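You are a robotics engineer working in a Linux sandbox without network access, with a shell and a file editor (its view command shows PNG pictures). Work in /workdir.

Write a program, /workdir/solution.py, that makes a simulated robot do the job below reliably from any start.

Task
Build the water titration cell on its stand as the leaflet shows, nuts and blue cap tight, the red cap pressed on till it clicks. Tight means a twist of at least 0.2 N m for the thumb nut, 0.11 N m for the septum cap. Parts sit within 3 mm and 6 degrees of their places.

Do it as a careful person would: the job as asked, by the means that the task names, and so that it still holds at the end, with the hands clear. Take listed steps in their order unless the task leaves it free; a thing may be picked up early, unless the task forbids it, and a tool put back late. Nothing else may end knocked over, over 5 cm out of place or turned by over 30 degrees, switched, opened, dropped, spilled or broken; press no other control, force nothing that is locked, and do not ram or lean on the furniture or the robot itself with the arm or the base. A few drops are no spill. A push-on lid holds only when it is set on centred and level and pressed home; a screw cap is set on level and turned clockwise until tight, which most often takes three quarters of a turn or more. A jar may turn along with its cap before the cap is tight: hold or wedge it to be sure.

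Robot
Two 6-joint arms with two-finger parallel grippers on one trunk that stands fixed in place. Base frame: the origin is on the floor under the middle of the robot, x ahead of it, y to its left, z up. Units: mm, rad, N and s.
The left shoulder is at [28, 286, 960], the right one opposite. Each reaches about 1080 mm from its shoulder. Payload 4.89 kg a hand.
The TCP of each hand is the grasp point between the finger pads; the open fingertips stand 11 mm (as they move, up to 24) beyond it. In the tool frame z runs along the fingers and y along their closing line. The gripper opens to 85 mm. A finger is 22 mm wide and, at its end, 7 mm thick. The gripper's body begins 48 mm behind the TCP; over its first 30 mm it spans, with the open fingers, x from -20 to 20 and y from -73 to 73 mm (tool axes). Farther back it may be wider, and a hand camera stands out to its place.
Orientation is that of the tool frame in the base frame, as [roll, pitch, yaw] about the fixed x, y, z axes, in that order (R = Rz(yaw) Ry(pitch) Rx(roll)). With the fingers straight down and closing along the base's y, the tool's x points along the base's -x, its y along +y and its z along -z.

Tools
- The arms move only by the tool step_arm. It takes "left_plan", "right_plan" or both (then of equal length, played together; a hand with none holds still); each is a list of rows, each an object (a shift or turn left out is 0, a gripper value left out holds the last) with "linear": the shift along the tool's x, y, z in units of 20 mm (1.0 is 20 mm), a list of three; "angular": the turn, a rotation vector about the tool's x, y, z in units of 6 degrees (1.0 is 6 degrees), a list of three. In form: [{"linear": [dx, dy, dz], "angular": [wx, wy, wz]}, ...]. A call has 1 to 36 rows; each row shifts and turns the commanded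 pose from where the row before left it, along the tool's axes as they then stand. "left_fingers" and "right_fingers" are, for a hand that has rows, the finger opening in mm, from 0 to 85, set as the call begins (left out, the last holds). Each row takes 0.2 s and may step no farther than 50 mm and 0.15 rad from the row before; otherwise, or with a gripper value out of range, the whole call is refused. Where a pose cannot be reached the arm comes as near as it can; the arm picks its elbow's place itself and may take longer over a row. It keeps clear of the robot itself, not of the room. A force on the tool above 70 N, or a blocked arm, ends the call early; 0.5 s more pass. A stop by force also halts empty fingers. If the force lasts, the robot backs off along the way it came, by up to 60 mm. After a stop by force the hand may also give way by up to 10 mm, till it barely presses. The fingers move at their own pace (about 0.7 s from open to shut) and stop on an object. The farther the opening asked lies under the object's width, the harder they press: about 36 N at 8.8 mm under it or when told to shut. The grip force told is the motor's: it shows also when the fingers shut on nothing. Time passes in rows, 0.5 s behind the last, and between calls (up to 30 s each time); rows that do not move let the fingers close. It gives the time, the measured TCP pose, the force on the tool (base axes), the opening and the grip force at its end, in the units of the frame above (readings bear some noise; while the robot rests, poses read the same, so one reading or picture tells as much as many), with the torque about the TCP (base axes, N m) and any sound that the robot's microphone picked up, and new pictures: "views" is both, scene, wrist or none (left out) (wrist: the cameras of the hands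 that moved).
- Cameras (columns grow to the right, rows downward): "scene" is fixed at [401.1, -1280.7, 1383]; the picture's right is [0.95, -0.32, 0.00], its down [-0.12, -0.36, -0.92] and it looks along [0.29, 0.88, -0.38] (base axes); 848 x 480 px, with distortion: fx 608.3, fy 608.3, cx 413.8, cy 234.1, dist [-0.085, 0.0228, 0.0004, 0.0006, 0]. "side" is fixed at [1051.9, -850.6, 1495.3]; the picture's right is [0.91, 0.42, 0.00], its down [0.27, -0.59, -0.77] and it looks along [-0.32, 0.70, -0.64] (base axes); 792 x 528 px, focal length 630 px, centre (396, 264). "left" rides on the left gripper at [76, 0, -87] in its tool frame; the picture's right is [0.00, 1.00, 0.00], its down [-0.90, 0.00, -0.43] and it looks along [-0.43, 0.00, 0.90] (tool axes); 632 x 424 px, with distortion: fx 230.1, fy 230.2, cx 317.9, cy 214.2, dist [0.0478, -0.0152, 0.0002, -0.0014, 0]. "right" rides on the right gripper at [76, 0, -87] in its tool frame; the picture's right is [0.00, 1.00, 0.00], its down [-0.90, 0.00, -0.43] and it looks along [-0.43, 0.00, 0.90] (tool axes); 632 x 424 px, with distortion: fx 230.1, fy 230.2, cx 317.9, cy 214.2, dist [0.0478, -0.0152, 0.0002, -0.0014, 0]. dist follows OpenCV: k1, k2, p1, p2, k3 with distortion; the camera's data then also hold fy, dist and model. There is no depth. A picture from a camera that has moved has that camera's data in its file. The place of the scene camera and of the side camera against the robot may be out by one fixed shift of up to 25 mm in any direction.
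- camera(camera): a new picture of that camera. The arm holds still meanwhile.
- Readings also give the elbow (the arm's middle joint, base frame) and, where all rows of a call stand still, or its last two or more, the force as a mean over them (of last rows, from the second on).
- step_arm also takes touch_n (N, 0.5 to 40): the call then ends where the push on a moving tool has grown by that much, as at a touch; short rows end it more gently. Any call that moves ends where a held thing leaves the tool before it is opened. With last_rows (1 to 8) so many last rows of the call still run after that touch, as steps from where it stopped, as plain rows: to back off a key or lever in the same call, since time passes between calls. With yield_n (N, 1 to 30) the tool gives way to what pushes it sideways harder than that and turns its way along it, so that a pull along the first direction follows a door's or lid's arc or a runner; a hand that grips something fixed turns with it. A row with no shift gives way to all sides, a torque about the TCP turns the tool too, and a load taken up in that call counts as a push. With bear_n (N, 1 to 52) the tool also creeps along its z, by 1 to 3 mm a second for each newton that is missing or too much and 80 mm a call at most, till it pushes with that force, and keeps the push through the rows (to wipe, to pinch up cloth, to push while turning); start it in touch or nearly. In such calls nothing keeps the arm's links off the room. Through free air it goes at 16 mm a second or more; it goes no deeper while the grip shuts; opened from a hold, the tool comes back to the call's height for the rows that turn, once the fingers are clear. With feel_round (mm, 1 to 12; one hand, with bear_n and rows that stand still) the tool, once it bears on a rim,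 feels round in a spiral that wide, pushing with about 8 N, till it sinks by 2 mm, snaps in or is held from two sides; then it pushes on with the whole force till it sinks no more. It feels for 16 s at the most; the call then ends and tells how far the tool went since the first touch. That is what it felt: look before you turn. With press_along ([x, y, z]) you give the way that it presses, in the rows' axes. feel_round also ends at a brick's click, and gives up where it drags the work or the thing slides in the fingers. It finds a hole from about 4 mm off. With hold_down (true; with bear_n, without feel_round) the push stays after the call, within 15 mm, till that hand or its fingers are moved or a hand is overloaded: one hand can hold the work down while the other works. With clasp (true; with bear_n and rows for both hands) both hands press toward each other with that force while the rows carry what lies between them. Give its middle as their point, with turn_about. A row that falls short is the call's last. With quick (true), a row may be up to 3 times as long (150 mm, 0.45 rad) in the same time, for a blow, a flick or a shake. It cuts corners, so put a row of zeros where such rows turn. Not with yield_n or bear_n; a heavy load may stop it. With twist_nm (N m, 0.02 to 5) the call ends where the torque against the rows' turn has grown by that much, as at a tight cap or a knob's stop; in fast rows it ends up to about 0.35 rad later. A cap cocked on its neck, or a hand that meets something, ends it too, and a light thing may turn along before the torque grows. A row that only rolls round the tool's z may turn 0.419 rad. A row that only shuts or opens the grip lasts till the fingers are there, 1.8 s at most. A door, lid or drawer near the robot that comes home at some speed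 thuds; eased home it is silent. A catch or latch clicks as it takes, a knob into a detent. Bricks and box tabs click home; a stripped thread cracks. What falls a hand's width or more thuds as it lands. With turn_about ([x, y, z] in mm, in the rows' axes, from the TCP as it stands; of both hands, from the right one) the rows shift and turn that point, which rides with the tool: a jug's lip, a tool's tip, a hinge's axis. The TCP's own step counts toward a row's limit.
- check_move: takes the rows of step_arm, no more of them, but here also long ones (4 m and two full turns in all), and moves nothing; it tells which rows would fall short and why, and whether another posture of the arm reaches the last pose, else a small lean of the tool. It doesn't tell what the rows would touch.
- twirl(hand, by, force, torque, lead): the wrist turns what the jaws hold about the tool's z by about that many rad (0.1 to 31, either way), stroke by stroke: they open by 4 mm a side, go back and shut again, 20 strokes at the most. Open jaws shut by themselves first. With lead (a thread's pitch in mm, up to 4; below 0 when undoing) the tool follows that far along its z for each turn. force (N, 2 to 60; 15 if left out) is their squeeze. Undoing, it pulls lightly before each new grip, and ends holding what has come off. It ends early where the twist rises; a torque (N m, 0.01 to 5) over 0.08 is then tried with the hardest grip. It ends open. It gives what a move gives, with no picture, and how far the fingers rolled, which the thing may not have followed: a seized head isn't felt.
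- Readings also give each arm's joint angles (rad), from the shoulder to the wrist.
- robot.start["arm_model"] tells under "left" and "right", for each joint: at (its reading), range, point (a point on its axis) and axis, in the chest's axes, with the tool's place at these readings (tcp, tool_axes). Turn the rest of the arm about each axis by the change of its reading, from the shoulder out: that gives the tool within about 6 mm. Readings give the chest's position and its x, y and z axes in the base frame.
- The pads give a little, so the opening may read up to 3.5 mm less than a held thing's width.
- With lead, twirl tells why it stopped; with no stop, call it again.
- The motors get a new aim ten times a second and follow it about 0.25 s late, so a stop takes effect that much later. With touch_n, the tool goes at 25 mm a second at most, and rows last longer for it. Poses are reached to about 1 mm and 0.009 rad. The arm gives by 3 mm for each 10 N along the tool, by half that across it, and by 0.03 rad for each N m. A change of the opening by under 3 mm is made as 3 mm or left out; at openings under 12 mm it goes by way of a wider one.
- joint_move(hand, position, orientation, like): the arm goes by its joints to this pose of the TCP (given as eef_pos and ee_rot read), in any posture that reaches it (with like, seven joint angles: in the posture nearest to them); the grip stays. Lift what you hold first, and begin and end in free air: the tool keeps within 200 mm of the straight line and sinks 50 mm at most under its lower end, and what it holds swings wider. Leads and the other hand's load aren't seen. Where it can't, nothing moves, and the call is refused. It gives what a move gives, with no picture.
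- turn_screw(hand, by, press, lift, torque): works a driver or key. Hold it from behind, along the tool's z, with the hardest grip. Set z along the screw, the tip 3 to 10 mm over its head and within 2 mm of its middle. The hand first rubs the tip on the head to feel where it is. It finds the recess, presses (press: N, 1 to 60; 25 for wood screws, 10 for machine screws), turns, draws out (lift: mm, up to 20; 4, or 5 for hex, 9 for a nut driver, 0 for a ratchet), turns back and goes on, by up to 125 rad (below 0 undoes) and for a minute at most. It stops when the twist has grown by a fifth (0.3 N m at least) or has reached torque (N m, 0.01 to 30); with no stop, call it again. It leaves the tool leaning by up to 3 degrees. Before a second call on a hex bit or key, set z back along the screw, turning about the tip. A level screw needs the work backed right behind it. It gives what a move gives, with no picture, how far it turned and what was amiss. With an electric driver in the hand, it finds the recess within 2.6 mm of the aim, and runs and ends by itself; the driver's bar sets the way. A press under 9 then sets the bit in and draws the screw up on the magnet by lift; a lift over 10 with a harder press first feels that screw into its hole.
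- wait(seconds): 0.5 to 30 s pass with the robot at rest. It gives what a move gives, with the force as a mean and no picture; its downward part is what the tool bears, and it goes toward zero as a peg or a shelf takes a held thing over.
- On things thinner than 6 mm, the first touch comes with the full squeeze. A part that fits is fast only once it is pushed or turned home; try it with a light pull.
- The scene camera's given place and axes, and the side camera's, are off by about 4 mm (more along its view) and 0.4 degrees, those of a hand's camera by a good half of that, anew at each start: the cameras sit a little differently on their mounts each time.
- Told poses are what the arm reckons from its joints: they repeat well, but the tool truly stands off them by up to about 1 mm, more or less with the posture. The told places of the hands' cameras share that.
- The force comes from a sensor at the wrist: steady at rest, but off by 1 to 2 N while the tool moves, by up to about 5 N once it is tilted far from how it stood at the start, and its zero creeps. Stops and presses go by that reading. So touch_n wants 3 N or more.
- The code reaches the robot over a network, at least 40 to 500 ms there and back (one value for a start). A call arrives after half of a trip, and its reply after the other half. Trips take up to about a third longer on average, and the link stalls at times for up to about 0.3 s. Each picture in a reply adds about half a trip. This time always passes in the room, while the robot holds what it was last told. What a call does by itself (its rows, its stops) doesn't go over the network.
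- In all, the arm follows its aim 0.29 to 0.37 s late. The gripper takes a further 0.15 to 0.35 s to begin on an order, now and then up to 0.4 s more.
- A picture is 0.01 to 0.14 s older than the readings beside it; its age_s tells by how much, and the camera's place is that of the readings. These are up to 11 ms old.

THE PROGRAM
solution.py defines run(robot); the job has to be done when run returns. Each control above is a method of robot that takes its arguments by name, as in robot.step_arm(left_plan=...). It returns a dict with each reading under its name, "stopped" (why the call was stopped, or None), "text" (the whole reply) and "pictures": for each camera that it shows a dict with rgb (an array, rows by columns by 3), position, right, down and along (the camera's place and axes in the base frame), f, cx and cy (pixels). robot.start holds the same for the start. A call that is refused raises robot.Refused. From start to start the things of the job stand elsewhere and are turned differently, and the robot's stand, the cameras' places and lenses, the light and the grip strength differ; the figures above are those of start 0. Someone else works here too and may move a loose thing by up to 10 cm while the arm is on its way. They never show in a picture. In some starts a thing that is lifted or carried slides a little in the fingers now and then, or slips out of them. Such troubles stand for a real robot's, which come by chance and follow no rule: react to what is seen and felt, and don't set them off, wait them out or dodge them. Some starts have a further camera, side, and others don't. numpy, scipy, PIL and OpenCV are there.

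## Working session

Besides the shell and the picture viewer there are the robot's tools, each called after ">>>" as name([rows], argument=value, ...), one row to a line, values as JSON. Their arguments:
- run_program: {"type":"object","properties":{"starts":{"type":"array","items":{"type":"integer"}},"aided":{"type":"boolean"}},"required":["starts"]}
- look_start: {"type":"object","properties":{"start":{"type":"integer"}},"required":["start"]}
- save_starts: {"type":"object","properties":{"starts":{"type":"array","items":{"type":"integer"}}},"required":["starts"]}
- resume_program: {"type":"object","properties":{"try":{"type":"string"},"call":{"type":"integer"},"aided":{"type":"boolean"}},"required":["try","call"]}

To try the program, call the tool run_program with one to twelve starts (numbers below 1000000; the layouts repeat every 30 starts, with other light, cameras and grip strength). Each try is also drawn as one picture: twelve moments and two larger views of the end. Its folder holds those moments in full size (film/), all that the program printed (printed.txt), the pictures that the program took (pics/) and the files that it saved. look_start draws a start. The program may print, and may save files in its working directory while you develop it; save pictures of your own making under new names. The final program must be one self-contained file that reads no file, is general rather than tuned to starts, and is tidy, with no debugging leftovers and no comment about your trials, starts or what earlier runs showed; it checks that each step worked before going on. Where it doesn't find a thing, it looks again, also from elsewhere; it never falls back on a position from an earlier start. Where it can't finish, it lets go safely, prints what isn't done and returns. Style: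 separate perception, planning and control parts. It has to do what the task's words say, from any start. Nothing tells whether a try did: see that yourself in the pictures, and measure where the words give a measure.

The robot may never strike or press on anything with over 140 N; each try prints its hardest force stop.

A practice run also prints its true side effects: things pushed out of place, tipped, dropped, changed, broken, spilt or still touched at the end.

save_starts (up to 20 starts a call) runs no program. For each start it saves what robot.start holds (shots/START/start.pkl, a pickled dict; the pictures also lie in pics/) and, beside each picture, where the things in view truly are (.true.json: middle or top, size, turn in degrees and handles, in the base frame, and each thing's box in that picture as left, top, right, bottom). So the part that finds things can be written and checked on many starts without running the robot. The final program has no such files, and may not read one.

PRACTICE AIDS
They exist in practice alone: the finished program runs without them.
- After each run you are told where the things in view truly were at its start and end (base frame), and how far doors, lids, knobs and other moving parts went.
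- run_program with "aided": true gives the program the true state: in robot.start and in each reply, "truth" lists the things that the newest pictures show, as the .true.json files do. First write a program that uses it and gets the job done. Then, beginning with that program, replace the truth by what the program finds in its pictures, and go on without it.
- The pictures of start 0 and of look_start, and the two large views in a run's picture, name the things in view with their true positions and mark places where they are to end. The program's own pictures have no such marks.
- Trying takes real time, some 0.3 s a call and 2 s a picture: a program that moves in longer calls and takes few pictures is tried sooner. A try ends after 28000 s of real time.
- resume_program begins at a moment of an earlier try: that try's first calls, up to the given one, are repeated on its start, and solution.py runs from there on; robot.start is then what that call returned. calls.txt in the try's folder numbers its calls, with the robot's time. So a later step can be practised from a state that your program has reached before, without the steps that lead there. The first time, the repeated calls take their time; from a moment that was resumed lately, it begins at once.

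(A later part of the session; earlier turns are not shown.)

```bash
cd /workdir/w; cat src/25_find.py
```

```text
# Where a thing is searched by an outline rather than by its colour: the outline's level and the grid's cell.
OUTLINES = {'stand': (38, 2.5), 'holder': (30, 3), 'cover': (10, 3), 'cell': (77, 2), 'seal ring': (8, 2),
            'nut': (15, 1.5)}
USUAL_TILT = {'stopper': 180, 'bush': 180, 'drying tube': 90, 'stirrer': 90}  # at most, for a part that has not fallen
IN_HOLDER = {'septum': (46, -24, 24), 'drain': (69, 24, 4), 'indicator': (23, 24, 4)}
LYING_TILTS = {'stopper': (74, 90), 'bush': (76, 90), 'septum': (60, 90),
               'generator': (87,), 'drain': (87,), 'indicator': (87,)}
LYING = (5, 5, 0.1, 0.05, 0.05, 0.25)
PERCHED = (5, 5, 4, 0.25, 0.25, 0.25)
LEANING = (5, 5, 0, 0.04, 0.04, 0)


def is_round(kind):
    return kind not in ('stand', 'leaflet', 'holder', 'cover')


def is_lying(T):
    return abs(T[2, 2]) < 0.7


def is_in_holder(kind, T):
    return kind in IN_HOLDER and T[2, 2] > 0.98 and abs(T[2, 3] - BENCH - IN_HOLDER[kind][2]) < 2


def resting_doubt(thing):
    """The doubt about the pose of a thing at rest."""
    if thing.perched:
        return PERCHED
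    if is_lying(thing.pose):
        return LYING
    return LEANING if thing.kind in RODS else ON_BENCH if is_round(thing.kind) else FLAT


def on_bench(shape, axes):
    """The pose in which a shape with these axes touches the bench, with its middle above the origin."""
    return pose(-axes @ shape.middle * (1, 1, 0) + UP * (BENCH - (shape.cloud @ axes[2]).min()), axes)


def postures(kind):
    """The ways in which a part may rest: for each, its poses at the origin and the doubt about them."""
    shape = SHAPES[kind]
    if kind in IN_HOLDER:
        yield [pose(UP * (BENCH + IN_HOLDER[kind][2]))], LEANING if kind in RODS else ON_BENCH
    if kind not in CANNOT_STAND:
        yield [on_bench(shape, np.eye(3))], ON_BENCH
        yield [on_bench(shape, rot_x(np.pi))], ON_BENCH
    yaws = np.arange(0, 360, 20 if shape.height < 50 else 8) * DEG
    for tilt in LYING_TILTS.get(kind, (90,)):
        yield [on_bench(shape, rot_z(yaw) @ rot_y(tilt * DEG)) for yaw in yaws], LYING


def reversed_pose(shape, T):
    """The pose of a part that rests in the same place, the other way round."""
    if is_lying(T):
        return turned(T, rot_z(np.pi), apply(T, shape.paint.mean(0)))
    return turned(T, rot_x(np.pi), apply(T, shape.middle))


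def settled(shape, poses, views, doubt, others):
    """The best fit near these poses."""
    shifts = level_shifts(10.5 if is_lying(poses[0]) and shape.height > 50 else 4.5, 1.5)
    _, T = best_of(shape, poses, views, shifts, others)
    return refine(shape, T, views, doubt, reaches=(3, 2, 1.5), others=others)


def chart_for(area, cell, others, perched):
    """A chart of an area, and where on it a thing may be: on the free bench, or else perched on a wide thing."""
    chart = Chart(*area, cell)
    wide = [perched and 20 < shape.radius < 200 for shape, _ in others]
    possible = chart.vacant(itertools.compress(others, np.logical_not(wide)))
    if perched:
        chart.drape(itertools.compress(others, wide))
        possible &= chart.points[..., 2] > BENCH + 1
    return chart, possible


def guesses_by_outline(kind, views, area, others, perched):
    """Likely places of a thing in an area of the bench: for each, some poses to try and the doubt about them."""
    level, cell = OUTLINES[kind]
    chart, possible = chart_for(area, cell, others, perched)
    yaws = [0.0] if is_round(kind) or kind == 'stand' else np.arange(0, 360, 4) * DEG
    score, yaw = chart.outlines(views, *SHAPES[kind].outline(level), yaws)
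    for k in chart.peaks(score * possible, 10 if kind == 'nut' else 4, 0.1):
        turns = {'stand': np.arange(-175, 0, 4) * DEG, 'holder': (yaw[k], yaw[k] + np.pi)}.get(kind, [yaw[k]])
        yield [pose(chart.points[k], rot_z(a)) for a in turns], ON_BENCH if is_round(kind) else FLAT
        if kind == 'nut':
            yield [pose(chart.points[k] + UP * level, rot_x(np.pi))], ON_BENCH


def guesses_by_colour(kind, views, area, others, perched):
    shape = SHAPES[kind]
    chart, possible = chart_for(area, 2.5, others, perched)
    for poses, doubt in postures(kind):
        spots = [apply(T, shape.paint.mean(0)) for T in poses]
        level = spots[0][2] - BENCH
        in_holder = level > 30 and kind in IN_HOLDER and not perched
        colour = 'edgy' if shape.colour == 'metal' else shape.colour
        score = chart.blobs(views, colour, level, shape.radius) * (1 if in_holder else possible)
        for k in chart.peaks(score, 5 if shape.colour in HUES else 14, 0.05):
            yield [shifted(T, chart.points[k] - (spot[0], spot[1], BENCH)) for T, spot in zip(poses, spots)], doubt


def guesses_in_holder(kind, views, area, others, perched):
    for shape, T in others:
        if shape is SHAPES['holder'] and not perched:
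            yield [T @ pose(IN_HOLDER[kind])], LEANING if kind in RODS else ON_BENCH


def overlaps(shape, T, others):
    """Whether a small part at T would stick in another small one that is loose."""
    middle = apply(T, shape.middle)[None]
    return any(cdist(middle, apply(P, other.cloud)).min() < 0.7 * min(shape.radius, shape.height / 2)
               for other, P in others if shape.small and other.small and P[2, 3] < BENCH + 50)


def nearest_views(views, point, count=3):
    """The closest of the views that show a point."""
    showing = [view for view in views if view.shows(view.project(point + circle(6) * 12)).sum() > 3]
    return sorted(showing, key=lambda view: np.linalg.norm(view.eye - point))[:count]


def search(kind, views, area, others=(), fallen=False):
    """The poses of what looks like this thing in an area of the bench, the likeliest first, with their likeness.

    A part that may have fallen is also looked for on top of the others.
    """
    shape, guesses, found = SHAPES[kind], [], []
    for perched in (False, True) if fallen else (False,):
        for guess in ([guesses_by_outline] * (kind in OUTLINES) + [guesses_by_colour] * shape.small
                      + [guesses_in_holder] * (kind in IN_HOLDER)):
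            guesses += [(poses, PERCHED if perched else doubt)
                        for poses, doubt in guess(kind, views, area, others, perched)]
    for poses, doubt in guesses:
        near = nearest_views(views, apply(poses[0], shape.middle), 4)
        if near:
            T = settled(shape, poses, near, doubt, others)
            match = likeness(shape, T, near, others)
            if is_lying(T) and match > 0.15:
                rival = settled(shape, [reversed_pose(shape, T)], near, doubt, others)
                if clearer(shape, T, rival, near, others) > 0:
                    T, match = rival, likeness(shape, rival, near, others)
            if fallen and match > 0.2 and shape.colour in ('metal', 'white'):
                match -= 0.4 * max(shows_through(shape, T, near, others), 0)
            unusual = not fallen and angle_between(T[:3, 2], UP) / DEG > USUAL_TILT.get(kind, 0) + 30
            if not overlaps(shape, T, others):
                found.append((match - 0.12 * unusual - 0.04 * (doubt is PERCHED), T))
    return sorted(found, key=lambda item: -item[0])


def find_closely(thing, expected, view, others):
    """The pose of a thing in one close picture, and whether it rests in another way than expected."""
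    shape, doubt = thing.shape, resting_doubt(thing)
    seen = refine(shape, expected, [view], doubt, others=others)
    reversible = shape.small and thing.kind not in CANNOT_STAND and not is_in_holder(thing.kind, seen)
    rivals = [[reversed_pose(shape, seen)]] * reversible
    if is_lying(seen):
        centre = apply(seen, shape.paint.mean(0))
        rivals.append([turned(seen, rot_z(a * DEG), centre) for a in range(30, 331, 15) if abs(a - 180) > 20])
    for poses in rivals:
        rival = settled(shape, poses, [view], doubt, others)
        off = [np.linalg.norm(apply(T, shape.middle) - apply(expected, shape.middle)) for T in (seen, rival)]
        needed = 0.045 if is_lying(seen) else 0.025 + 0.012 * np.clip(off[1] - off[0], 0, 7)
        log('   rival', round(clearer(shape, seen, rival, [view], others), 2), np.round(off, 1))
        if clearer(shape, seen, rival, [view], others) > needed:
            return rival, True
    return seen, False


def find_leaflet(views, stand):
    """The leaflet leans behind the stand."""
    shape, axes = SHAPES['leaflet'], stand[:3, :3]
    poses = [stand @ pose((0, 220, 0), rot_z(yaw * DEG) @ rot_x(64 * DEG)) for yaw in range(-14, 15, 2)]
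    views = nearest_views(views, apply(stand, (0, 200, 0)), 4)
    T = best_of(shape, poses, views, np.outer(np.arange(-60, 61, 2), axes[:, 1]))[1]
    T = best_of(shape, [T], views, np.outer(np.arange(-160, 161, 2), T[:3, 0]))[1]
    return refine(shape, T, views, FLAT)


def calibrate_by_pads(view):
    """Corrects a hand camera's mount by where the finger pads appear. Returns the pads as an item to fit."""
    pads, (view, frame) = pad_shape(view.opening), view.with_fingers()
    shifts = np.array(list(itertools.product(np.arange(-9, 9.1, 0.75), repeat=3)))[::2]
    shift = best_of(pads, [frame], [view], shifts)[1][:3, 3] - frame[:3, 3]
    view.camera.mount = view.camera.mount @ pose(-shift @ view.frame[:3, :3])
    item = (pads, frame, [view], np.zeros(6))
    fit([item], (3, 2, 1.5), camera=view.camera)
    return item


def find_in_hand(shape, T, view):
    """The pose of a held, upright part that is expected at T. It may have slid or swung.

    One picture hardly tells how far off a part is, so a slide has to show across the line of sight, and clearly.
    """
    view, frame = view.with_fingers()
    fingers = [(pad_shape(view.opening, 13), frame)]
    axes = np.column_stack([unit(np.cross(view.tool[:3, 1], UP)), view.tool[:3, 1], UP])
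    pivot = apply(view.tool, (0, 0, finger_tip(view.opening) - 6))
    wide, lean = shape.radius > 30, 0.03 * (shape.extent > 30)
    swings = [turned(T, turn(axes[:, 1], a * DEG), pivot) for a in range(-15, 16, 3)]
    swings += [turned(T, rot_z(a * DEG), pivot) for a in range(-16, 17, 2) if wide]
    slides = np.array([axes @ (x, 0, z) for x in range(-8, 9) for z in range(-10, 3)])
    sight = unit(apply(T, shape.middle) - view.eye)
    slides = slides[np.abs(slides @ sight) < 1.5 + 1.4 * np.linalg.norm(np.cross(slides, sight), axis=1)]
    doubt = (1, 0.5, 1 * wide, lean, lean, lean)
    tries = [refine(shape, start, [view], doubt, others=fingers, axes=axes, reaches=(4, 2.5, 1.5, 1.5))
             for start in (T, best_of(shape, swings, [view], slides, fingers)[1])]
    scores = [likeness(shape, P, [view], fingers) for P in tries]
    log('   in hand', [((apply(P, shape.middle) - apply(T, shape.middle)) @ axes).round(1) for P in tries], [(untwist(P @ inverse(T))[3:] @ axes / DEG).round(1) for P in tries], np.round(scores, 2))
    log_truth(shape, T, axes)
    return tries[int(scores[1] > scores[0] + (0.06 if wide else 0.26))]


def find_tip_and_bore(shape, T, place, step, view):
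    """The pose of a held rod, which may have swung between the pads, and its place.

    They are told by its round tip and by the bore, which are lighter and darker than the face round the bore.
    A tip that does not show against that face is taken to have swung away from the camera.
    """
    radius, mouth, across = shape.pieces[0].outer, apply(place, UP * step.entry), view.tool[:3, 1]
    T = shifted(T, across * (across @ (view.tool - T)[:3, 3]))
    tip, pivot = apply(T, UP * radius), apply(view.tool, (0, 0, finger_tip(view.opening) - 6))
    across = across * np.sign(np.cross(UP, across) @ (view.eye - tip))
    toward, light = np.cross(UP, across), view.rgb.min(2)
    face = np.median(view.read(light, view.project(mouth + 7 * circle(16))))

    def on_face(points):
        sight = points - view.eye
        landing = view.eye + sight * (mouth[2] - view.eye[2]) / sight[..., 2:]
        return np.linalg.norm(landing - mouth, axis=-1) < SHAPES[step.host].radius - 1.8

    def strongest_rim(image, centre, reach, outward, radius, behind=()):
        grid = itertools.product(*(np.arange(-r, r, 0.15) for r in reach))
        shifts = np.array([x * toward + y * across for x, y in grid])
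        rim = [(np.cos(a) * outward + np.sin(a) * across, 0) for a in np.linspace(-1.4, 1.4, 11)]
        normals, back = map(np.array, zip(*rim, *itertools.product((across, -across), behind)))
        inner, outer = (centre + shifts[:, None] + r * normals - np.outer(back, outward)
                        for r in (radius - 0.9, radius + 0.9))
        drop = view.read(image, view.project(inner)) - view.read(image, view.project(outer))
        contrast = (drop * on_face(inner)).mean(1)
        log('   rim', (shifts[contrast.argmax()] @ np.column_stack([toward, across])).round(1), round(contrast.max()), round(face))
        return shifts[contrast.argmax()], contrast.max() > 14

    bore, seen = strongest_rim(-np.minimum(light, face), mouth, (2.5, 2.5), toward, radius + 0.5)
    place, mouth = shifted(place, bore * seen), mouth + bore * seen
    outward = np.cross(across, unit(tip - view.eye))
    off, seen = strongest_rim(np.clip(light, face, face + 90), tip, (12, 4.5), outward, radius, (2, 4))
    off = off if seen else -5 * toward
    T = turned(T, turn(across, off @ toward / np.linalg.norm(tip - pivot)), pivot)
    return shifted(T, off @ across * across), place


def find_place(scene, step, view):
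    """A step's place, measured first by the stand or the cover and then by what the part goes on."""
    base = scene['cover'] if scene['cover'].fitted else scene.stand
    marks = [(base.shape, base.pose, FLAT, scene.others(base))]
    if step.host == 'stud':
        stud = scene.stand.pose @ pose((*step.place[:2, 3], 110))
        marks.append((SHAPES['stud'], stud, ON_BENCH, scene.others(scene.stand)))
    elif step.host not in (base.kind, 'cell'):
        host = scene[step.host]
        marks.append((host.shape, host.pose, ON_BENCH, scene.others(host)))
    correction = np.eye(4)
    for (shape, T, doubt, others), reaches in zip(marks, ((5, 3, 2, 1.5), (3, 2, 1.5))):
        found = refine(shape, correction @ T, [view], doubt, others=others, reaches=reaches)
        match = edge_match(shape, found, [view], others=others)
        if shape is SHAPES['cover']:
            rival = settled(shape, [T], [view], doubt, others)
            found = rival if edge_match(shape, rival, [view], others=others) > match + 0.05 else found
        if match > 0.25:
            correction = found @ inverse(T)
        log('   mark', ((correction @ scene.stand.pose @ step.place)[:2, 3] - (scene.stand.pose @ step.place)[:2, 3]), round(heading(found @ inverse(T)) / DEG, 2), round(match, 2))
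    return correction @ scene.place_of(step)


def find_at(scene, part, place, view):
    """The pose of a part that was let go at a place, and its likeness. The stirrer may have rolled,
    and the seal ring may ride on the cell's lip.
    """
    shape, others = part.shape, scene.others(part)
    starts, reach, doubt = [[place]], 4.5, resting_doubt(part)
    if part.kind == 'stirrer':
        starts = [[turned(place, rot_z(a * DEG), apply(place, shape.middle)) for a in range(0, 180, 15)]]
        reach, doubt = 18, FLAT
    elif part.kind == 'seal ring':
        starts, doubt = [[shifted(place, UP * z)] for z in (0, 2, 4)], FREE
    shifts = level_shifts(reach, 1.5)
    shifts = shifts[np.linalg.norm(shifts, axis=1) <= reach]
    tries = [best_of(shape, poses, [view], shifts, others)[1] for poses in starts]
    tries = [refine(shape, T, [view], doubt, others=others, reaches=(3, 2, 1.5, 1.5)) for T in tries]
    return max(((T, likeness(shape, T, [view], others)) for T in tries), key=lambda found: found[1])


class Thing:
    def __init__(self, kind, T=None):
        self.kind, self.shape, self.pose = kind, SHAPES[kind], T
        self.sure, self.fitted, self.perched = False, False, False
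        self.in_hand, self.taken = None, None  # while it is held: its pose in the tool frame, and the transfer

    @property
    def middle(self):
        return apply(self.pose, self.shape.middle)

    @property
    def cloud(self):
        return apply(self.pose, self.shape.cloud)


class Scene:
    """Where everything is thought to be. The parts are listed in the order in which they are told apart."""

    WORK_AREA = ((-570, -243), (570, 270))
    BACK_ROW = Slab.box(-650, 650, 295, 420, 0, 260).surface(20)

    def __init__(self):
        self.stand, self.leaflet, self.holder = Thing('stand'), Thing('leaflet'), Thing('holder')
        self.parts = [Thing(kind) for kind in (
            'cover', 'cell', 'seal ring', 'generator', 'blue cap', 'red cap', 'indicator', 'drain', 'septum',
            'stopper', 'drying tube', 'nut', 'nut', 'bush', 'stirrer')]

    def __getitem__(self, kind):
        return next(part for part in self.parts if part.kind == kind)

    def part_for(self, step):
        return next(part for part in self.parts if part.kind == step.kind and not part.fitted)

    def fitted_count(self):
        return sum(part.fitted for part in self.parts)

    def place_of(self, step):
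        return self.stand.pose @ step.place

    def supports(self, part):
        """The things that hold a part above the bench."""
        if part.cloud[:, 2].min() < BENCH + 2:
            return []
        return [thing for thing in self.things(part) if cdist(thing.cloud, part.cloud).min() < 5]

    def before(self, step):
        """The scene as it will be when this step is due."""
        scene = copy.copy(self)
        scene.parts = [copy.copy(part) for part in self.parts]
        for earlier in itertools.takewhile(lambda other: other is not step, STEPS[self.fitted_count():]):
            part = scene.part_for(earlier)
            part.pose, part.fitted = self.place_of(earlier), True
        return scene

    def things(self, *but):
        return [thing for thing in (self.stand, self.leaflet, self.holder, *self.parts)
                if thing.pose is not None and thing not in but]

    def others(self, *but):
        return [(thing.shape, thing.pose) for thing in self.things(*but)]

    def clouds(self, *but):
        return [thing.cloud for thing in self.things(*but)] + [apply(self.stand.pose, self.BACK_ROW)]

    def candidates(self, thing, views, area=None, fallen=False):
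        """What looks like a thing in the views: likeness and pose, the best first."""
        found = search(thing.kind, views, area or (self.stand.pose, *self.WORK_AREA), self.others(thing), fallen)
        log('   locate', thing.kind, [(round(float(m), 2), apply(T, thing.shape.middle).round(), T[2, 2].round(1)) for m, T in found[:2]])
        return found

    def locate(self, thing, views, area=None, least=0.3):
        """Searches the views for a thing, and notes its pose if it is there."""
        found = self.candidates(thing, views, area)
        if found and found[0][0] > least:
            self.note(thing, found[0][1])
            return True
        return False

    def note(self, thing, T):
        thing.pose, thing.sure = T, True
        thing.perched = bool(self.supports(thing)) and not is_in_holder(thing.kind, T)

    def review(self, views):
        """Searches anew for the loose things that these views do not show where they were."""
        for thing in self.things(self.stand, self.leaflet):
            near = nearest_views(views, thing.middle)
            if len(near) > 1 and not thing.fitted and likeness(thing.shape, thing.pose, near, self.others(thing)) < 0.1:
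                thing.sure = self.locate(thing, views, around(thing.middle, 140), 0.4)


def around(point, reach):
    """A square area of the bench."""
    return pose(point), (-reach, -reach), (reach, reach)
```

```bash
cd /workdir/w; cat src/35_grasp.py src/40_arm.py
```

```text
# A way to take a part from one pose to another. `hold` is the tool's pose in the part's frame, `width` the part's
# width between the pads and `opening` that of the jaws on the way down to it.
Transfer = collections.namedtuple('Transfer', 'cost hand hold source target width opening')
SPIN_STEP = 15 * DEG
LAYING_AIR = 6  # a part that is laid down may be let go this far above the bench


def spins(kind, T):
    """The poses that put a part in the same place as T does, and whose y axis is level."""
    if not is_round(kind):
        return [T]
    if is_lying(T):
        y = unit(np.cross(UP, T[:3, 2]))
        return [pose(T[:3, 3], np.column_stack([np.cross(side * y, T[:3, 2]), side * y, T[:3, 2]])) for side in (1, -1)]
    return [T @ pose(axes=rot_z(a)) for a in np.arange(0, 2 * np.pi - 0.01, SPIN_STEP)]


def best_hold(grip, tilt, floors, seated):
    """The tool's pose on a part at this tilt from its axis, and the length of the contact.

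    The fingertips stay above each floor (a normal and a level in the part's frame) and, if the part is to be
    seated, above the gripped stretch's lower end.
    """
    axes = leaning(0, tilt)
    x, z = np.meshgrid(np.arange(-grip.aside, grip.aside + 0.1, 1), np.arange(grip.low - 12, grip.high + 12, 0.5))
    tips = np.column_stack([x.ravel(), 0 * x.ravel(), z.ravel()])
    edge = tips[:, None] + np.linspace(-11, 11, 12)[:, None] * axes[:, 0]
    allowed = np.ones(len(tips), bool)
    for normal, level in floors:
        allowed &= (edge @ normal).min(1) >= level + 1.3
    if seated:
        allowed &= ((edge[..., 2] >= grip.low) | (np.abs(edge[..., 0]) > grip.ledge + 1)).all(1)
    line = (np.outer(np.arange(grip.low + 0.25, grip.high, 0.5), UP) - tips[:, None]) @ axes
    inset = np.minimum(np.minimum(11 - np.abs(line[..., 0]), -line[..., 2]), 26 + line[..., 2])
    contact = 0.5 * ramp(inset, 0, 2.5).sum(1) * allowed
    merit = np.minimum(contact, 22) + 0.02 * np.clip(inset, 0, 8).sum(1) * allowed - 0.02 * np.abs(tips[:, 0])
    merit -= 0.01 * np.abs(tips[:, 2] - (grip.low + grip.high) / 2)
    k = merit.argmax()
    return pose(tips[k] - finger_tip(grip.width) * axes[:, 2], axes), contact[k]


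def holds(kind, grip, source, target, seated):
    """The holds across a part that suit it at both ends of a transfer, each with its cost and width."""
    leans = [np.arctan2(-T[2, 0], T[2, 2]) for T in (source, target)]
    angles = leans[1] + np.radians([0, 8, -8, 15, -15, 22, -22, 30, -30, 38, -38, 45, -45, 52, -52])
    for angle, clear in itertools.product(angles, (0, 3.5) if grip.low < 4 else (0,)):
        tilts = [abs(np.angle(np.exp(1j * (angle - lean)))) / DEG for lean in leans]
        if max(tilts) > (31 if seated and kind not in CANNOT_STAND else 56):
            continue
        floors = [(T[2, :3], (SHAPES[kind].cloud @ T[2, :3]).min() + by)
                  for T, by in ((source, clear), (target, -LAYING_AIR * (is_lying(target) and not seated)))]
        hold, contact = best_hold(grip, angle, floors, seated and kind != 'stirrer')
        eye = apply(hold, CAMERA[:3, 3])
        head_hides_tip = seated and kind in RODS and abs(eye[0]) < 0.12 * eye[2]
        if contact < 1.8 or head_hides_tip:
            continue
        cost = (tilts[0] + (3 if seated else 1) * tilts[1]) / 30 + 6 / contact + 0.1 * clear
        if kind == 'cover':
            for yaw in (45, 135, 225, 315):
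                yield cost, pose((*grip.at, 0), rot_z(yaw * DEG)) @ hold, grip.width
        else:
            for side in (1, -1)[:1 + (grip.at[1] > 0)]:
                yield cost, shifted(hold, (0, side * grip.at[1], 0)), grip.width


def end_holds(kind, source):
    """The holds on the two ends of a lying part."""
    shape = SHAPES[kind]
    width = np.ptp(shape.cloud @ source[:3, :3].T @ unit(source[:3, 2] * (1, 1, 0)))
    for tilt, aside in itertools.product((0, 15, -15, 30, -30, 45, -45), (0, 7, -7)) if width < 72 else ():
        axes = leaning(np.arctan2(source[1, 1], source[0, 1]), tilt * DEG)
        tip = apply(source, shape.middle + (0, aside, 0))
        tip[2] = BENCH + 1 + 11 * np.sin(abs(tilt) * DEG)
        x, _, z = (apply(source, shape.middle) - tip) @ axes
        if min(11 - abs(x), -z) > 1.5:
            hold = inverse(source) @ pose(tip - finger_tip(width) * axes[:, 2], axes)
            yield 2 + abs(tilt) / 15 + abs(aside) / 7, hold, width


def all_holds(kind, source, target, seated):
    """A lying part that is only moved to another spot may also be held in a spare way."""
    yield from holds(kind, GRIPS[kind], source, target, seated)
    if not seated and is_lying(source) and source[2, 0] * target[2, 0] > 0.5:
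        yield from end_holds(kind, source)
        if kind in SPARE_GRIPS:
            yield from holds(kind, SPARE_GRIPS[kind], source, target, seated)


class Site:
    """One end of a transfer: the poses that the part may have there, and what is around it.

    `supports` are the things that the fingertips come close to by design; `rise` is the straight way up from there,
    and `spare` the reach that should be left there for corrections.
    """

    def __init__(self, poses, obstacles, supports, rise, sweep=0, spare=8):
        self.poses, self.room, self.supports = poses, Room(obstacles), Room(supports)
        self.rise, self.sweep, self.spare = rise, sweep, spare

    def cost(self, hand, T, opening):
        """What it costs to have the tool at T; infinite if it cannot get there."""
        q = joints(hand, T)
        if q is None or joints(hand, shifted(T, UP * self.rise)) is None or lowest(T, opening) < 0.6:
            return np.inf
        if apply(T, hand_corners(opening)[10:])[..., 2].min() < BENCH + 8 or self.room.arm_gap(hand, T) < 12:
            return np.inf
        gap = 12.0
        for lift in (0, 12, 30, 55):
            raised = shifted(T, UP * lift)
            gap = min(gap, self.room.hand_gap(raised, opening, gap))
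            if gap < 1.5 or self.supports.hand_gap(raised, opening, 2.0) < 0.3:
                return np.inf
        return 8 / gap + 0.25 * abs(q[5]) + max(0, self.spare - spare_reach(hand, shifted(T, UP * self.rise))) / 4

    def best(self, hand, hold, opening):
        """The cheapest of the part's poses for this hold. A part to be screwed needs room for a stroke."""
        costs = np.array([self.cost(hand, T @ hold, opening) for T in self.poses])
        costs = np.max([np.roll(costs, k) for k in range(self.sweep + 1)], axis=0)
        return costs.min(), self.poses[costs.argmin()]


def plan_transfer(kind, source, target, hand_costs, seated):
    """The cheapest way to take a part from one site to the other, or None."""
    def postures_at(site):
        groups = {}
        for T in site.poses:
            groups.setdefault(round(np.arctan2(-T[2, 0], T[2, 2]) / (np.pi / 2)) % 4, []).append(T)
        for poses in groups.values():
            part = copy.copy(site)
            part.poses = poses
            yield part

    options = [(cost + hand_cost + (5 - margin) / 2, hand, hold, a, b, width, width + 2 * margin)
               for a in postures_at(source) for b in postures_at(target)
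               for cost, hold, width in all_holds(kind, a.poses[0], b.poses[0], seated)
               for hand, hand_cost in hand_costs.items() for margin in (5, 2.5)]
    best = Transfer(np.inf, *[None] * 6)
    for cost, hand, hold, a, b, width, opening in sorted(options, key=lambda option: option[0]):
        if cost + 1.4 >= best.cost:
            break
        there, start = a.best(hand, hold, opening)
        if cost + there + 0.7 < best.cost:
            here, end = b.best(hand, hold, width + 6)
            if cost + there + here < best.cost:
                best = Transfer(cost + there + here, hand, hold, start, end, width, opening)
    return best if best.hand else None


def other_hand(hand):
    return HANDS[1 - HANDS.index(hand)]


def pick_site(scene, part):
    supports = scene.supports(part)
    return Site(spins(part.kind, part.pose), scene.clouds(part, *supports), [thing.cloud for thing in supports],
                45 if supports else 12, spare=20 if part.kind in RODS else 8)


def hover_height(step):
    """How far above its place a part is held for aiming."""
    return 60 if step.kind == 'stirrer' else step.entry + (14 if step.kind in RODS else 25)


def sighting(part, step, place):
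    """The tool's pose in which its camera sees a held rod's tip reach to just short of the middle of the bore."""
    radius, mouth = part.shape.pieces[0].outer, apply(place, UP * step.entry)
    rod = shifted(place, UP * hover_height(step))
    tool, tip = rod @ inverse(part.in_hand), apply(rod, UP * radius)
    sight = unit(tip - apply(tool, CAMERA[:3, 3]))
    landing = tip + sight * (mouth - tip)[2] / sight[2]
    return shifted(tool, mouth + unit(sight * (1, 1, 0)) * (1.5 - radius / sight[2]) - landing)


def nearest_spin(kind, place, T):
    """The pose that puts a part in its place with the least turn from T."""
    if kind == 'stirrer' and place[:3, 2] @ T[:3, 2] < 0:
        place = turned(place, rot_z(np.pi), apply(place, SHAPES[kind].middle))
    if not is_round(kind):
        return place
    rest = place[:3, :3].T @ T[:3, :3]
    return place @ pose(axes=rot_z(np.arctan2(rest[1, 0] - rest[0, 1], rest[0, 0] + rest[1, 1])))


def seat_site(scene, step):
    """The site of a step's place."""
    place = shifted(scene.place_of(step), UP * step.drop)
    poses = spins(step.kind, place)
    if step.kind == 'stirrer':
        poses += spins(step.kind, turned(place, rot_z(np.pi), apply(place, SHAPES['stirrer'].middle)))
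    supports = [part for part in scene.parts if part.fitted and part.kind in ('cover', step.host)]
    return Site(poses, scene.clouds(scene.part_for(step), *supports), [part.cloud for part in supports],
                hover_height(step), 6 if step.twist else 0, 28 if step.kind in RODS else 14)


def free_spots(scene, part, count=6):
    """Spots on the bench that have room around them and are easy to reach, the best first."""
    grid = apply(scene.stand.pose, [(x, y, 0) for x in range(-480, 481, 30) for y in range(-180, 121, 30)])
    points = np.vstack([cloud[::4] for cloud in scene.clouds(part)])
    room = (cdist(grid[:, :2], points[:, :2]) - 0.5 * np.minimum(points[:, 2] - BENCH, 120)).min(1)
    reach = np.min([np.abs(np.linalg.norm((grid - shoulder(hand))[:, :2], axis=1) - 700) for hand in HANDS], 0)
    merit = np.minimum(room, 110) - 0.15 * reach - 0.07 * np.linalg.norm(grid - part.middle, axis=1)
    spots = []
    for spot in grid[np.argsort(-merit)]:
        if len(spots) < count and all(np.linalg.norm(spot - other) > 70 for other in spots):
            spots.append(spot * (1, 1, 0))
    return spots


def plan_fitting(scene, step, hand_costs):
    """A way to take a step's part straight to its place, or None."""
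    return plan_transfer(step.kind, pick_site(scene, scene.part_for(step)), seat_site(scene, step), hand_costs, True)


def gets_boxed_in(scene, part, step, hand_costs):
    """Whether the growing cell will leave little or no room for taking the part of a later step."""
    later = scene.before(step)
    transfer = plan_fitting(later, step, hand_costs)
    if transfer is None:
        return True
    grasp = transfer.hand, transfer.source @ transfer.hold, transfer.opening
    return pick_site(later, later.part_for(step)).cost(*grasp) > pick_site(scene, part).cost(*grasp) + 1.3


def plan_staging(scene, part, step, hand_costs):
    """A way to stand a step's part on a free spot or else to lay it there, so that it can be taken on; or None."""
    kind, source, clouds, spots = part.kind, pick_site(scene, part), scene.clouds(part), free_spots(scene, part)

    def site(axes, spot):
        return Site(spins(kind, shifted(on_bench(part.shape, axes), spot)), clouds, [], 30)

    def take_on(source, spot):
        if kind in CANNOT_STAND:
            return plan_transfer(kind, source, seat_site(scene, step), hand_costs, True)
        return plan_transfer(kind, source, site(np.eye(3), spot), hand_costs, False)

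    for spot in spots if kind not in CANNOT_STAND else ():
        transfer = take_on(source, spot)
        if transfer:
            return transfer
    tilt = np.arccos(part.pose[2, 2]) if is_lying(part.pose) else np.pi / 2
    for yaw, spot, hand in itertools.product((180, 135, 225), spots, HANDS):
        axes = rot_z(bearing(hand, spot) + yaw * DEG) @ rot_y(tilt)
        transfer = plan_transfer(kind, source, site(axes, spot + UP * LAYING_AIR), hand_costs, False)
        if transfer and take_on(site(axes, spot), spot):
            return transfer
    if part.pose[2, 2] < -0.7 and np.linalg.norm((spots[0] - part.middle)[:2]) > 40:
        return plan_transfer(kind, source, site(rot_x(np.pi), spots[0]), hand_costs, False)
    return None


def plan_dragging(scene, part):
    """How to drag or roll a low part away from what it lies against: the hand, the pose in which its shut fingertips
    rest on the part, and their way from there. None if there is no room for that.
    """
    room, cloud = Room(scene.clouds(part, *scene.supports(part))), part.cloud
    if np.ptp(cloud[:, 2]) > 30 or is_in_holder(part.kind, part.pose):
        return None
    top = cloud[cloud[:, 2] > cloud[:, 2].max() - 1.5].mean(0) * (1, 1, 0) + UP * cloud[:, 2].max()
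    ways = sorted(circle(8) @ rot_z(np.arctan2(part.pose[1, 2], part.pose[0, 2])).T,
                  key=lambda way: -sum(np.sqrt(room.gap_of_points(cloud + by * way, 0, 60)) for by in (8, 20, 35)))
    site = Site([], scene.clouds(part), [], 30)
    leans = [(0, 0), (0, 15), (0, -15), (30, 0), (45, 0)]
    for way, (lean, tilt), ahead, yaw, hand in itertools.product(ways[:3], leans, (-4, 0, 4), (0, 180, 90, 270), HANDS):
        axes = leaning(np.arctan2(way[1], way[0]) + yaw * DEG, lean * DEG) @ rot_x(tilt * DEG)
        T = pose(top + ahead * way - axes @ lowest_tip(axes), axes)
        if all(site.cost(hand, shifted(T, by * way), 0) < np.inf for by in (0, 18, 35)):
            return hand, T, 35 * way
    return None


# ======================================================================================================
# Control
# ======================================================================================================

class Trouble(Exception):
    """A step did not go as planned."""


class Arm:
    """One arm with its gripper and camera. `aim` follows the pose that the robot was last told."""

    GIVE = np.array([0.2, 0.2, 0.35])  # mm per N along the tool's axes

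    def __init__(self, robot, hand):
        self.robot, self.hand = robot, hand
        self.camera, self.pads = Camera(), None
        self.take(robot.start)
        self.aim = self.pose
        self.from_camera = inverse(camera_pose(robot.start['pictures'][hand])) @ self.pose
        self.clicked = False

    def take(self, reply):
        self.reply = reply
        self.pose = pose(reply[self.hand + '_eef_pos'],
                         Rotation.from_euler('xyz', reply[self.hand + '_ee_rot']).as_matrix())
        self.opening = reply[self.hand + '_grip_width']
        self.force = np.array(reply.get(self.hand + '_mean force', reply[self.hand + '_wrist_force']), float)
        self.torque = np.array(reply[self.hand + '_torque'], float)

    def play(self, poses, still=0, fingers=None, **options):
        """Runs through the poses, one row each if they are close enough; returns why it was stopped, or None."""
        poses = [T for A, B in zip([self.aim] + poses, poses) for T in between(A, B, 48, 0.145)]
        poses += [poses[-1] if poses else self.aim] * still
        if fingers is not None:
            options[self.hand + '_fingers'] = float(np.clip(fingers, 0, 85))
        for first in range(0, len(poses), 36):
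            part = poses[first:first + 36]
            steps = [untwist(inverse(A) @ B) for A, B in zip([self.aim] + part, part)]
            rows = [{'linear': (s[:3] / 20).tolist(), 'angular': (s[3:] / (6 * DEG)).tolist()} for s in steps]
            try:
                self.take(self.robot.step_arm(**{self.hand + '_plan': rows}, **options))
            except self.robot.Refused as refusal:
                raise Trouble(f'a move was refused: {refusal}') from refusal
            self.clicked |= bool(re.search('heard:.*(click|snap)', self.reply['text']))
            self.aim = part[-1]
            trace(self, options)
            if self.reply['stopped']:
                self.aim = self.pose
                return self.reply['stopped']
        return None

    def line(self, goal, step, **options):
        return self.play(between(self.aim, goal, step, 0.13), **options)

    def follow(self, poses, **options):
        """A move through free air. If the arm falls a little short, it is sent on to the last pose."""
        goal = poses[-1]
        for _ in range(3):
            stopped = self.play(poses, still=2, **options)
            short = np.linalg.norm(self.pose[:3, 3] - goal[:3, 3])
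            self.aim = self.pose
            if stopped or short > 40:
                raise Trouble(f'the {self.hand} arm did not get through: {stopped or "it fell short"}')
            if short < 3:
                return
            poses = between(self.aim, goal, 5, 0.05)

    def rise(self, by):
        """Straight up, as far as the arm reaches."""
        self.follow([within_reach(self.hand, T) for T in between(self.aim, shifted(self.aim, UP * by), 12, 1)])

    def settle(self, goal, within=0.5):
        """A short, careful move through free air, corrected till the measured pose is the goal."""
        for _ in range(2):
            off = untwist(inverse(self.pose) @ goal)
            if np.linalg.norm(off[:3]) < within and np.linalg.norm(off[3:]) < 0.007:
                return
            if self.line(self.aim @ inverse(self.pose) @ goal, 5, still=1, touch_n=6):
                raise Trouble(f'the {self.hand} hand met something')
        if np.linalg.norm(self.pose[:3, 3] - goal[:3, 3]) > 3:
            self.aim = self.pose
            raise Trouble(f'the {self.hand} arm does not reach')

    def lower(self, height, step=5.0, touch=4):
        """Straight down to this height of the TCP. Returns whether a touch stopped it: twice, to rule out noise."""
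        for _ in range(5):
            before = self.pose[2, 3]
            if not self.line(shifted(self.aim, UP * (height - before)), step, touch_n=touch):
                return False
            if before - self.pose[2, 3] < 1.5:
                break
            step = 1.5 if self.pose[2, 3] - height < 20 else step
        return True

    def give(self, force):
        """How far the arm gives under a force."""
        axes = self.pose[:3, :3]
        return axes @ (self.GIVE * (force @ axes))

    def torque_about(self, point):
        """The torque on the tool about the upright through a point."""
        return self.torque[2] + np.cross(self.pose[:3, 3] - point, self.force)[2] / 1000

    def wring(self, poses, axis, twist):
        """Shuts the jaws and steps through a turn till it takes this twist, stays near it or pushes the hand aside."""
        slack, zero, last = self.torque_about(axis), self.force, 0
        self.jaws(0)
        for T in poses:
            self.play([T], still=1)
            torque = self.torque_about(axis) - slack
            if torque > twist or min(torque, last) > 0.8 * twist or np.linalg.norm((self.force - zero)[:2]) > 14:
                return
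            last = torque

    def feel_round(self, width, force):
        """Feels for a hole under the held part, and pushes the part in."""
        self.play([], still=2, feel_round=width, bear_n=force, press_along=(-UP @ self.aim[:3, :3]).tolist())
        self.aim = self.pose

    def push(self, force, zero, floor):
        """From a touch, pushes straight down with this force, but no deeper than the height `floor`."""
        for _ in range(8):
            missing = UP * force - (self.force - zero)
            if missing[2] < 0.1 * force or self.pose[2, 3] < floor:
                break
            missing *= min(1, 25 / missing[2])
            if self.line(shifted(self.aim, -self.give(missing)), 1.5, still=3):
                break

    def ease(self, zero):
        """Takes the load off the hand without moving it."""
        self.line(shifted(self.aim, self.give(self.force - zero)), 3)

    def jaws(self, opening):
        self.play([], still=4, fingers=opening)
        if opening and self.opening < opening - 2:
            self.play([], still=5)

    def look(self):
        picture = self.robot.camera(camera=self.hand)['pictures'][self.hand]
        self.pose = camera_pose(picture) @ self.from_camera
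        view = HandView(picture, self.camera, self.pose, self.opening)
        if self.pads is None:
            self.pads = calibrate_by_pads(view)
            view = HandView(picture, self.camera, self.pose, self.opening)
        keep(self, picture)
        return view
```

```bash
cd /workdir/w; cat src/50_job.py
```

```text
# ======================================================================================================
# The job
# ======================================================================================================

# Where the camera is held to look over the bench: x and y in the stand's frame, and its turn in degrees.
SURVEY = [(-400, -170, 0), (-370, 10, 25), (-150, 0, -25), (-140, -180, 0),
          (110, -180, 0), (120, 0, 25), (340, 10, -25), (360, -170, 0)]
SECOND_SURVEY = [(460, -90, 30), (420, 60, 0), (240, -100, -20), (230, 40, 10), (0, -160, 30),
                 (-240, 40, -10), (-260, -100, 20), (-440, 60, 0), (-470, -90, -30)]
TRIES = 6


class Bench:
    """The two arms at the bench: moving about and looking. One arm works while the other rests."""

    def __init__(self, robot):
        self.robot = robot
        self.arms = {hand: Arm(robot, hand) for hand in HANDS}
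        self.scene = Scene()
        self.busy = None  # the hand that works
        self.setbacks = collections.Counter()  # how often each arm found no way during the present step

    def room(self, arm, *but):
        return Room(self.scene.clouds(*but) + [resting_cloud(other_hand(arm.hand))])

    def travel(self, arm, goal, opening=None, part=None):
        """Goes over everything to the goal, with a part in the hand or else with the jaws set to `opening`."""
        load = apply(inverse(arm.pose), part.cloud) if part else None
        trip = self.room(arm, part), arm.hand, arm.aim, goal, max(round(arm.opening), opening or 0), load
        way = part and low_route(*trip)
        if part and not way: log('   no low route')  # dev
        way = way or route(*trip)
        if way is None and opening and opening < arm.opening - 3:
            arm.jaws(opening)
            way = route(*trip[:4], opening)
        if way is None:
            self.setbacks[arm.hand] += 1
            raise Trouble(f'the {arm.hand} arm has no way to get there')
        arm.follow(way, fingers=opening)

    def withdraw(self):
        """Brings the working arm to rest."""
        arm = self.arms[self.busy]
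        if np.linalg.norm(untwist(inverse(arm.pose) @ resting(arm.hand))[:3]) > 20:
            self.travel(arm, resting(arm.hand))

    def use(self, hand):
        if self.busy != hand:
            self.busy = other_hand(hand)
            self.withdraw()
            self.busy = hand
        return self.arms[hand]

    def look_from(self, eye, yaw):
        """A picture from about this place, or from higher up if there is no room, by the hand that suits best."""
        axes = leaning(heading(self.scene.stand.pose) + np.pi / 2 + yaw, 0)
        wanted = pose(eye - axes @ CAMERA[:3, 3], axes)
        goals = {hand: within_reach(hand, wanted) for hand in HANDS}
        hand = min(HANDS, key=lambda hand: apart(goals[hand], wanted) + 0.1 * np.linalg.norm(eye - shoulder(hand))
                   + 1e4 * (joints(hand, goals[hand]) is None))
        arm = self.use(hand)
        room, goal = self.room(arm), goals[hand]
        while room.gap(hand, goal, 85) < 15 and goal[2, 3] < BENCH + 330:
            goal = within_reach(hand, shifted(goal, UP * 15))
        self.travel(arm, goal, 85)
        return arm.look()

    def look_over(self, spots, height):
        return [self.look_from(apply(self.scene.stand.pose, (x, y, height)), yaw * DEG) for x, y, yaw in spots]

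    def find_stand(self):
        """Looks from high above wherever the fixed cameras suggest the stand, and then all along the bench."""
        scene = self.scene
        fixed = [View(picture, Camera()) for name, picture in self.robot.start['pictures'].items() if name not in HANDS]
        area = pose((720, -150, BENCH)), (-430, -750), (430, 750)
        suggested = [found for view in fixed for found in search('stand', [view], area)]
        suggested = [T for _, T in sorted(suggested, key=lambda found: -found[0])]
        for T in suggested + [pose((760, y, BENCH), rot_z(-np.pi / 2)) for y in (0, -280, 280, -560)]:
            scene.stand.pose = T
            view = self.look_from(apply(T, (0, -130, 400)), 0)
            if scene.locate(scene.stand, [view], around(T[:3, 3], 200)):
                return
        raise Trouble('the stand cannot be found')

    def survey(self):
        scene = self.scene
        self.find_stand()
        scene.leaflet.pose = scene.stand.pose @ pose((0, 220, 0), rot_x(64 * DEG))
        views = self.look_over(SURVEY, 305)
        scene.leaflet.pose = None
        scene.locate(scene.stand, views, around(scene.stand.pose[:3, 3], 90))
        scene.leaflet.pose = find_leaflet(views, scene.stand.pose)
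        for thing in (scene.holder, *scene.parts):
            scene.locate(thing, views)
        if any(thing.pose is None for thing in (scene.holder, *scene.parts)):
            views += self.look_over(SECOND_SURVEY, 320)
            for thing in (scene.holder, *scene.parts):
                thing.sure = thing.sure or scene.locate(thing, views)
        self.calibrate(views)

    def look_closely(self, point):
        """Pictures of a point from three sides, from as low as the things round it allow."""
        ahead = heading(self.scene.stand.pose) + np.pi / 2
        return [self.look_from(point + rot_z(ahead + yaw) @ (25, 0, 0) + UP * 175, yaw) for yaw in (-0.9, 0, 0.9)]

    def find(self, part):
        """Looks for a part round where it last was, then all over the bench, then from other places.

        Whatever may be the part is examined from close by.
        """
        scene, last, views = self.scene, part.pose, []
        part.pose, examined = None, []
        rounds = [(SURVEY, 320, None), (SECOND_SURVEY, 320, None)]
        if last is not None:
            x, y, _ = apply(inverse(scene.stand.pose), apply(last, part.shape.middle))
            spots = [(x + dx, min(y, 30) + dy, yaw) for dx, dy, yaw in ((60, -60, 20), (0, 30, 0), (-60, -60, -20))]
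            rounds.insert(0, (spots, 300, around(last[:3, 3], 200)))
        for spots, height, area in rounds:
            views += self.look_over(spots, height)
            scene.review(views)
            enough = len(examined) + 3
            for match, T in scene.candidates(part, views, area, True):
                point = apply(T, part.shape.middle)
                if match < 0.25 or len(examined) == enough:
                    break
                if all(np.linalg.norm(point - other) > 20 for _, _, other in examined):
                    views += self.look_closely(point) if part.shape.small else []
                    found = scene.candidates(part, views, around(point, 30 + part.shape.extent), True)
                    examined.append((*(found[0] if found else (0, T)), point))
                    if examined[-1][0] > 0.47:
                        return scene.note(part, examined[-1][1])
        match, T, _ = max(examined, key=lambda item: item[0], default=(0, None, None))
        if match < 0.3:
            raise Trouble(f'the {part.kind} cannot be found')
        return scene.note(part, T)

    def calibrate(self, views):
        """Corrects the hand cameras by how the things and the finger pads appear from different places."""
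        things = self.scene.things(self.scene.leaflet)
        for arm in [arm for arm in self.arms.values() if arm.pads] * 2:
            items = [(thing.shape, thing.pose, nearest_views(views, thing.middle, 4), resting_doubt(thing))
                     for thing in things]
            poses = fit(items + [arm.pads], (2, 1.5), self.scene.others(), arm.camera)
            for thing, T in zip(things, poses):
                thing.pose = T
```

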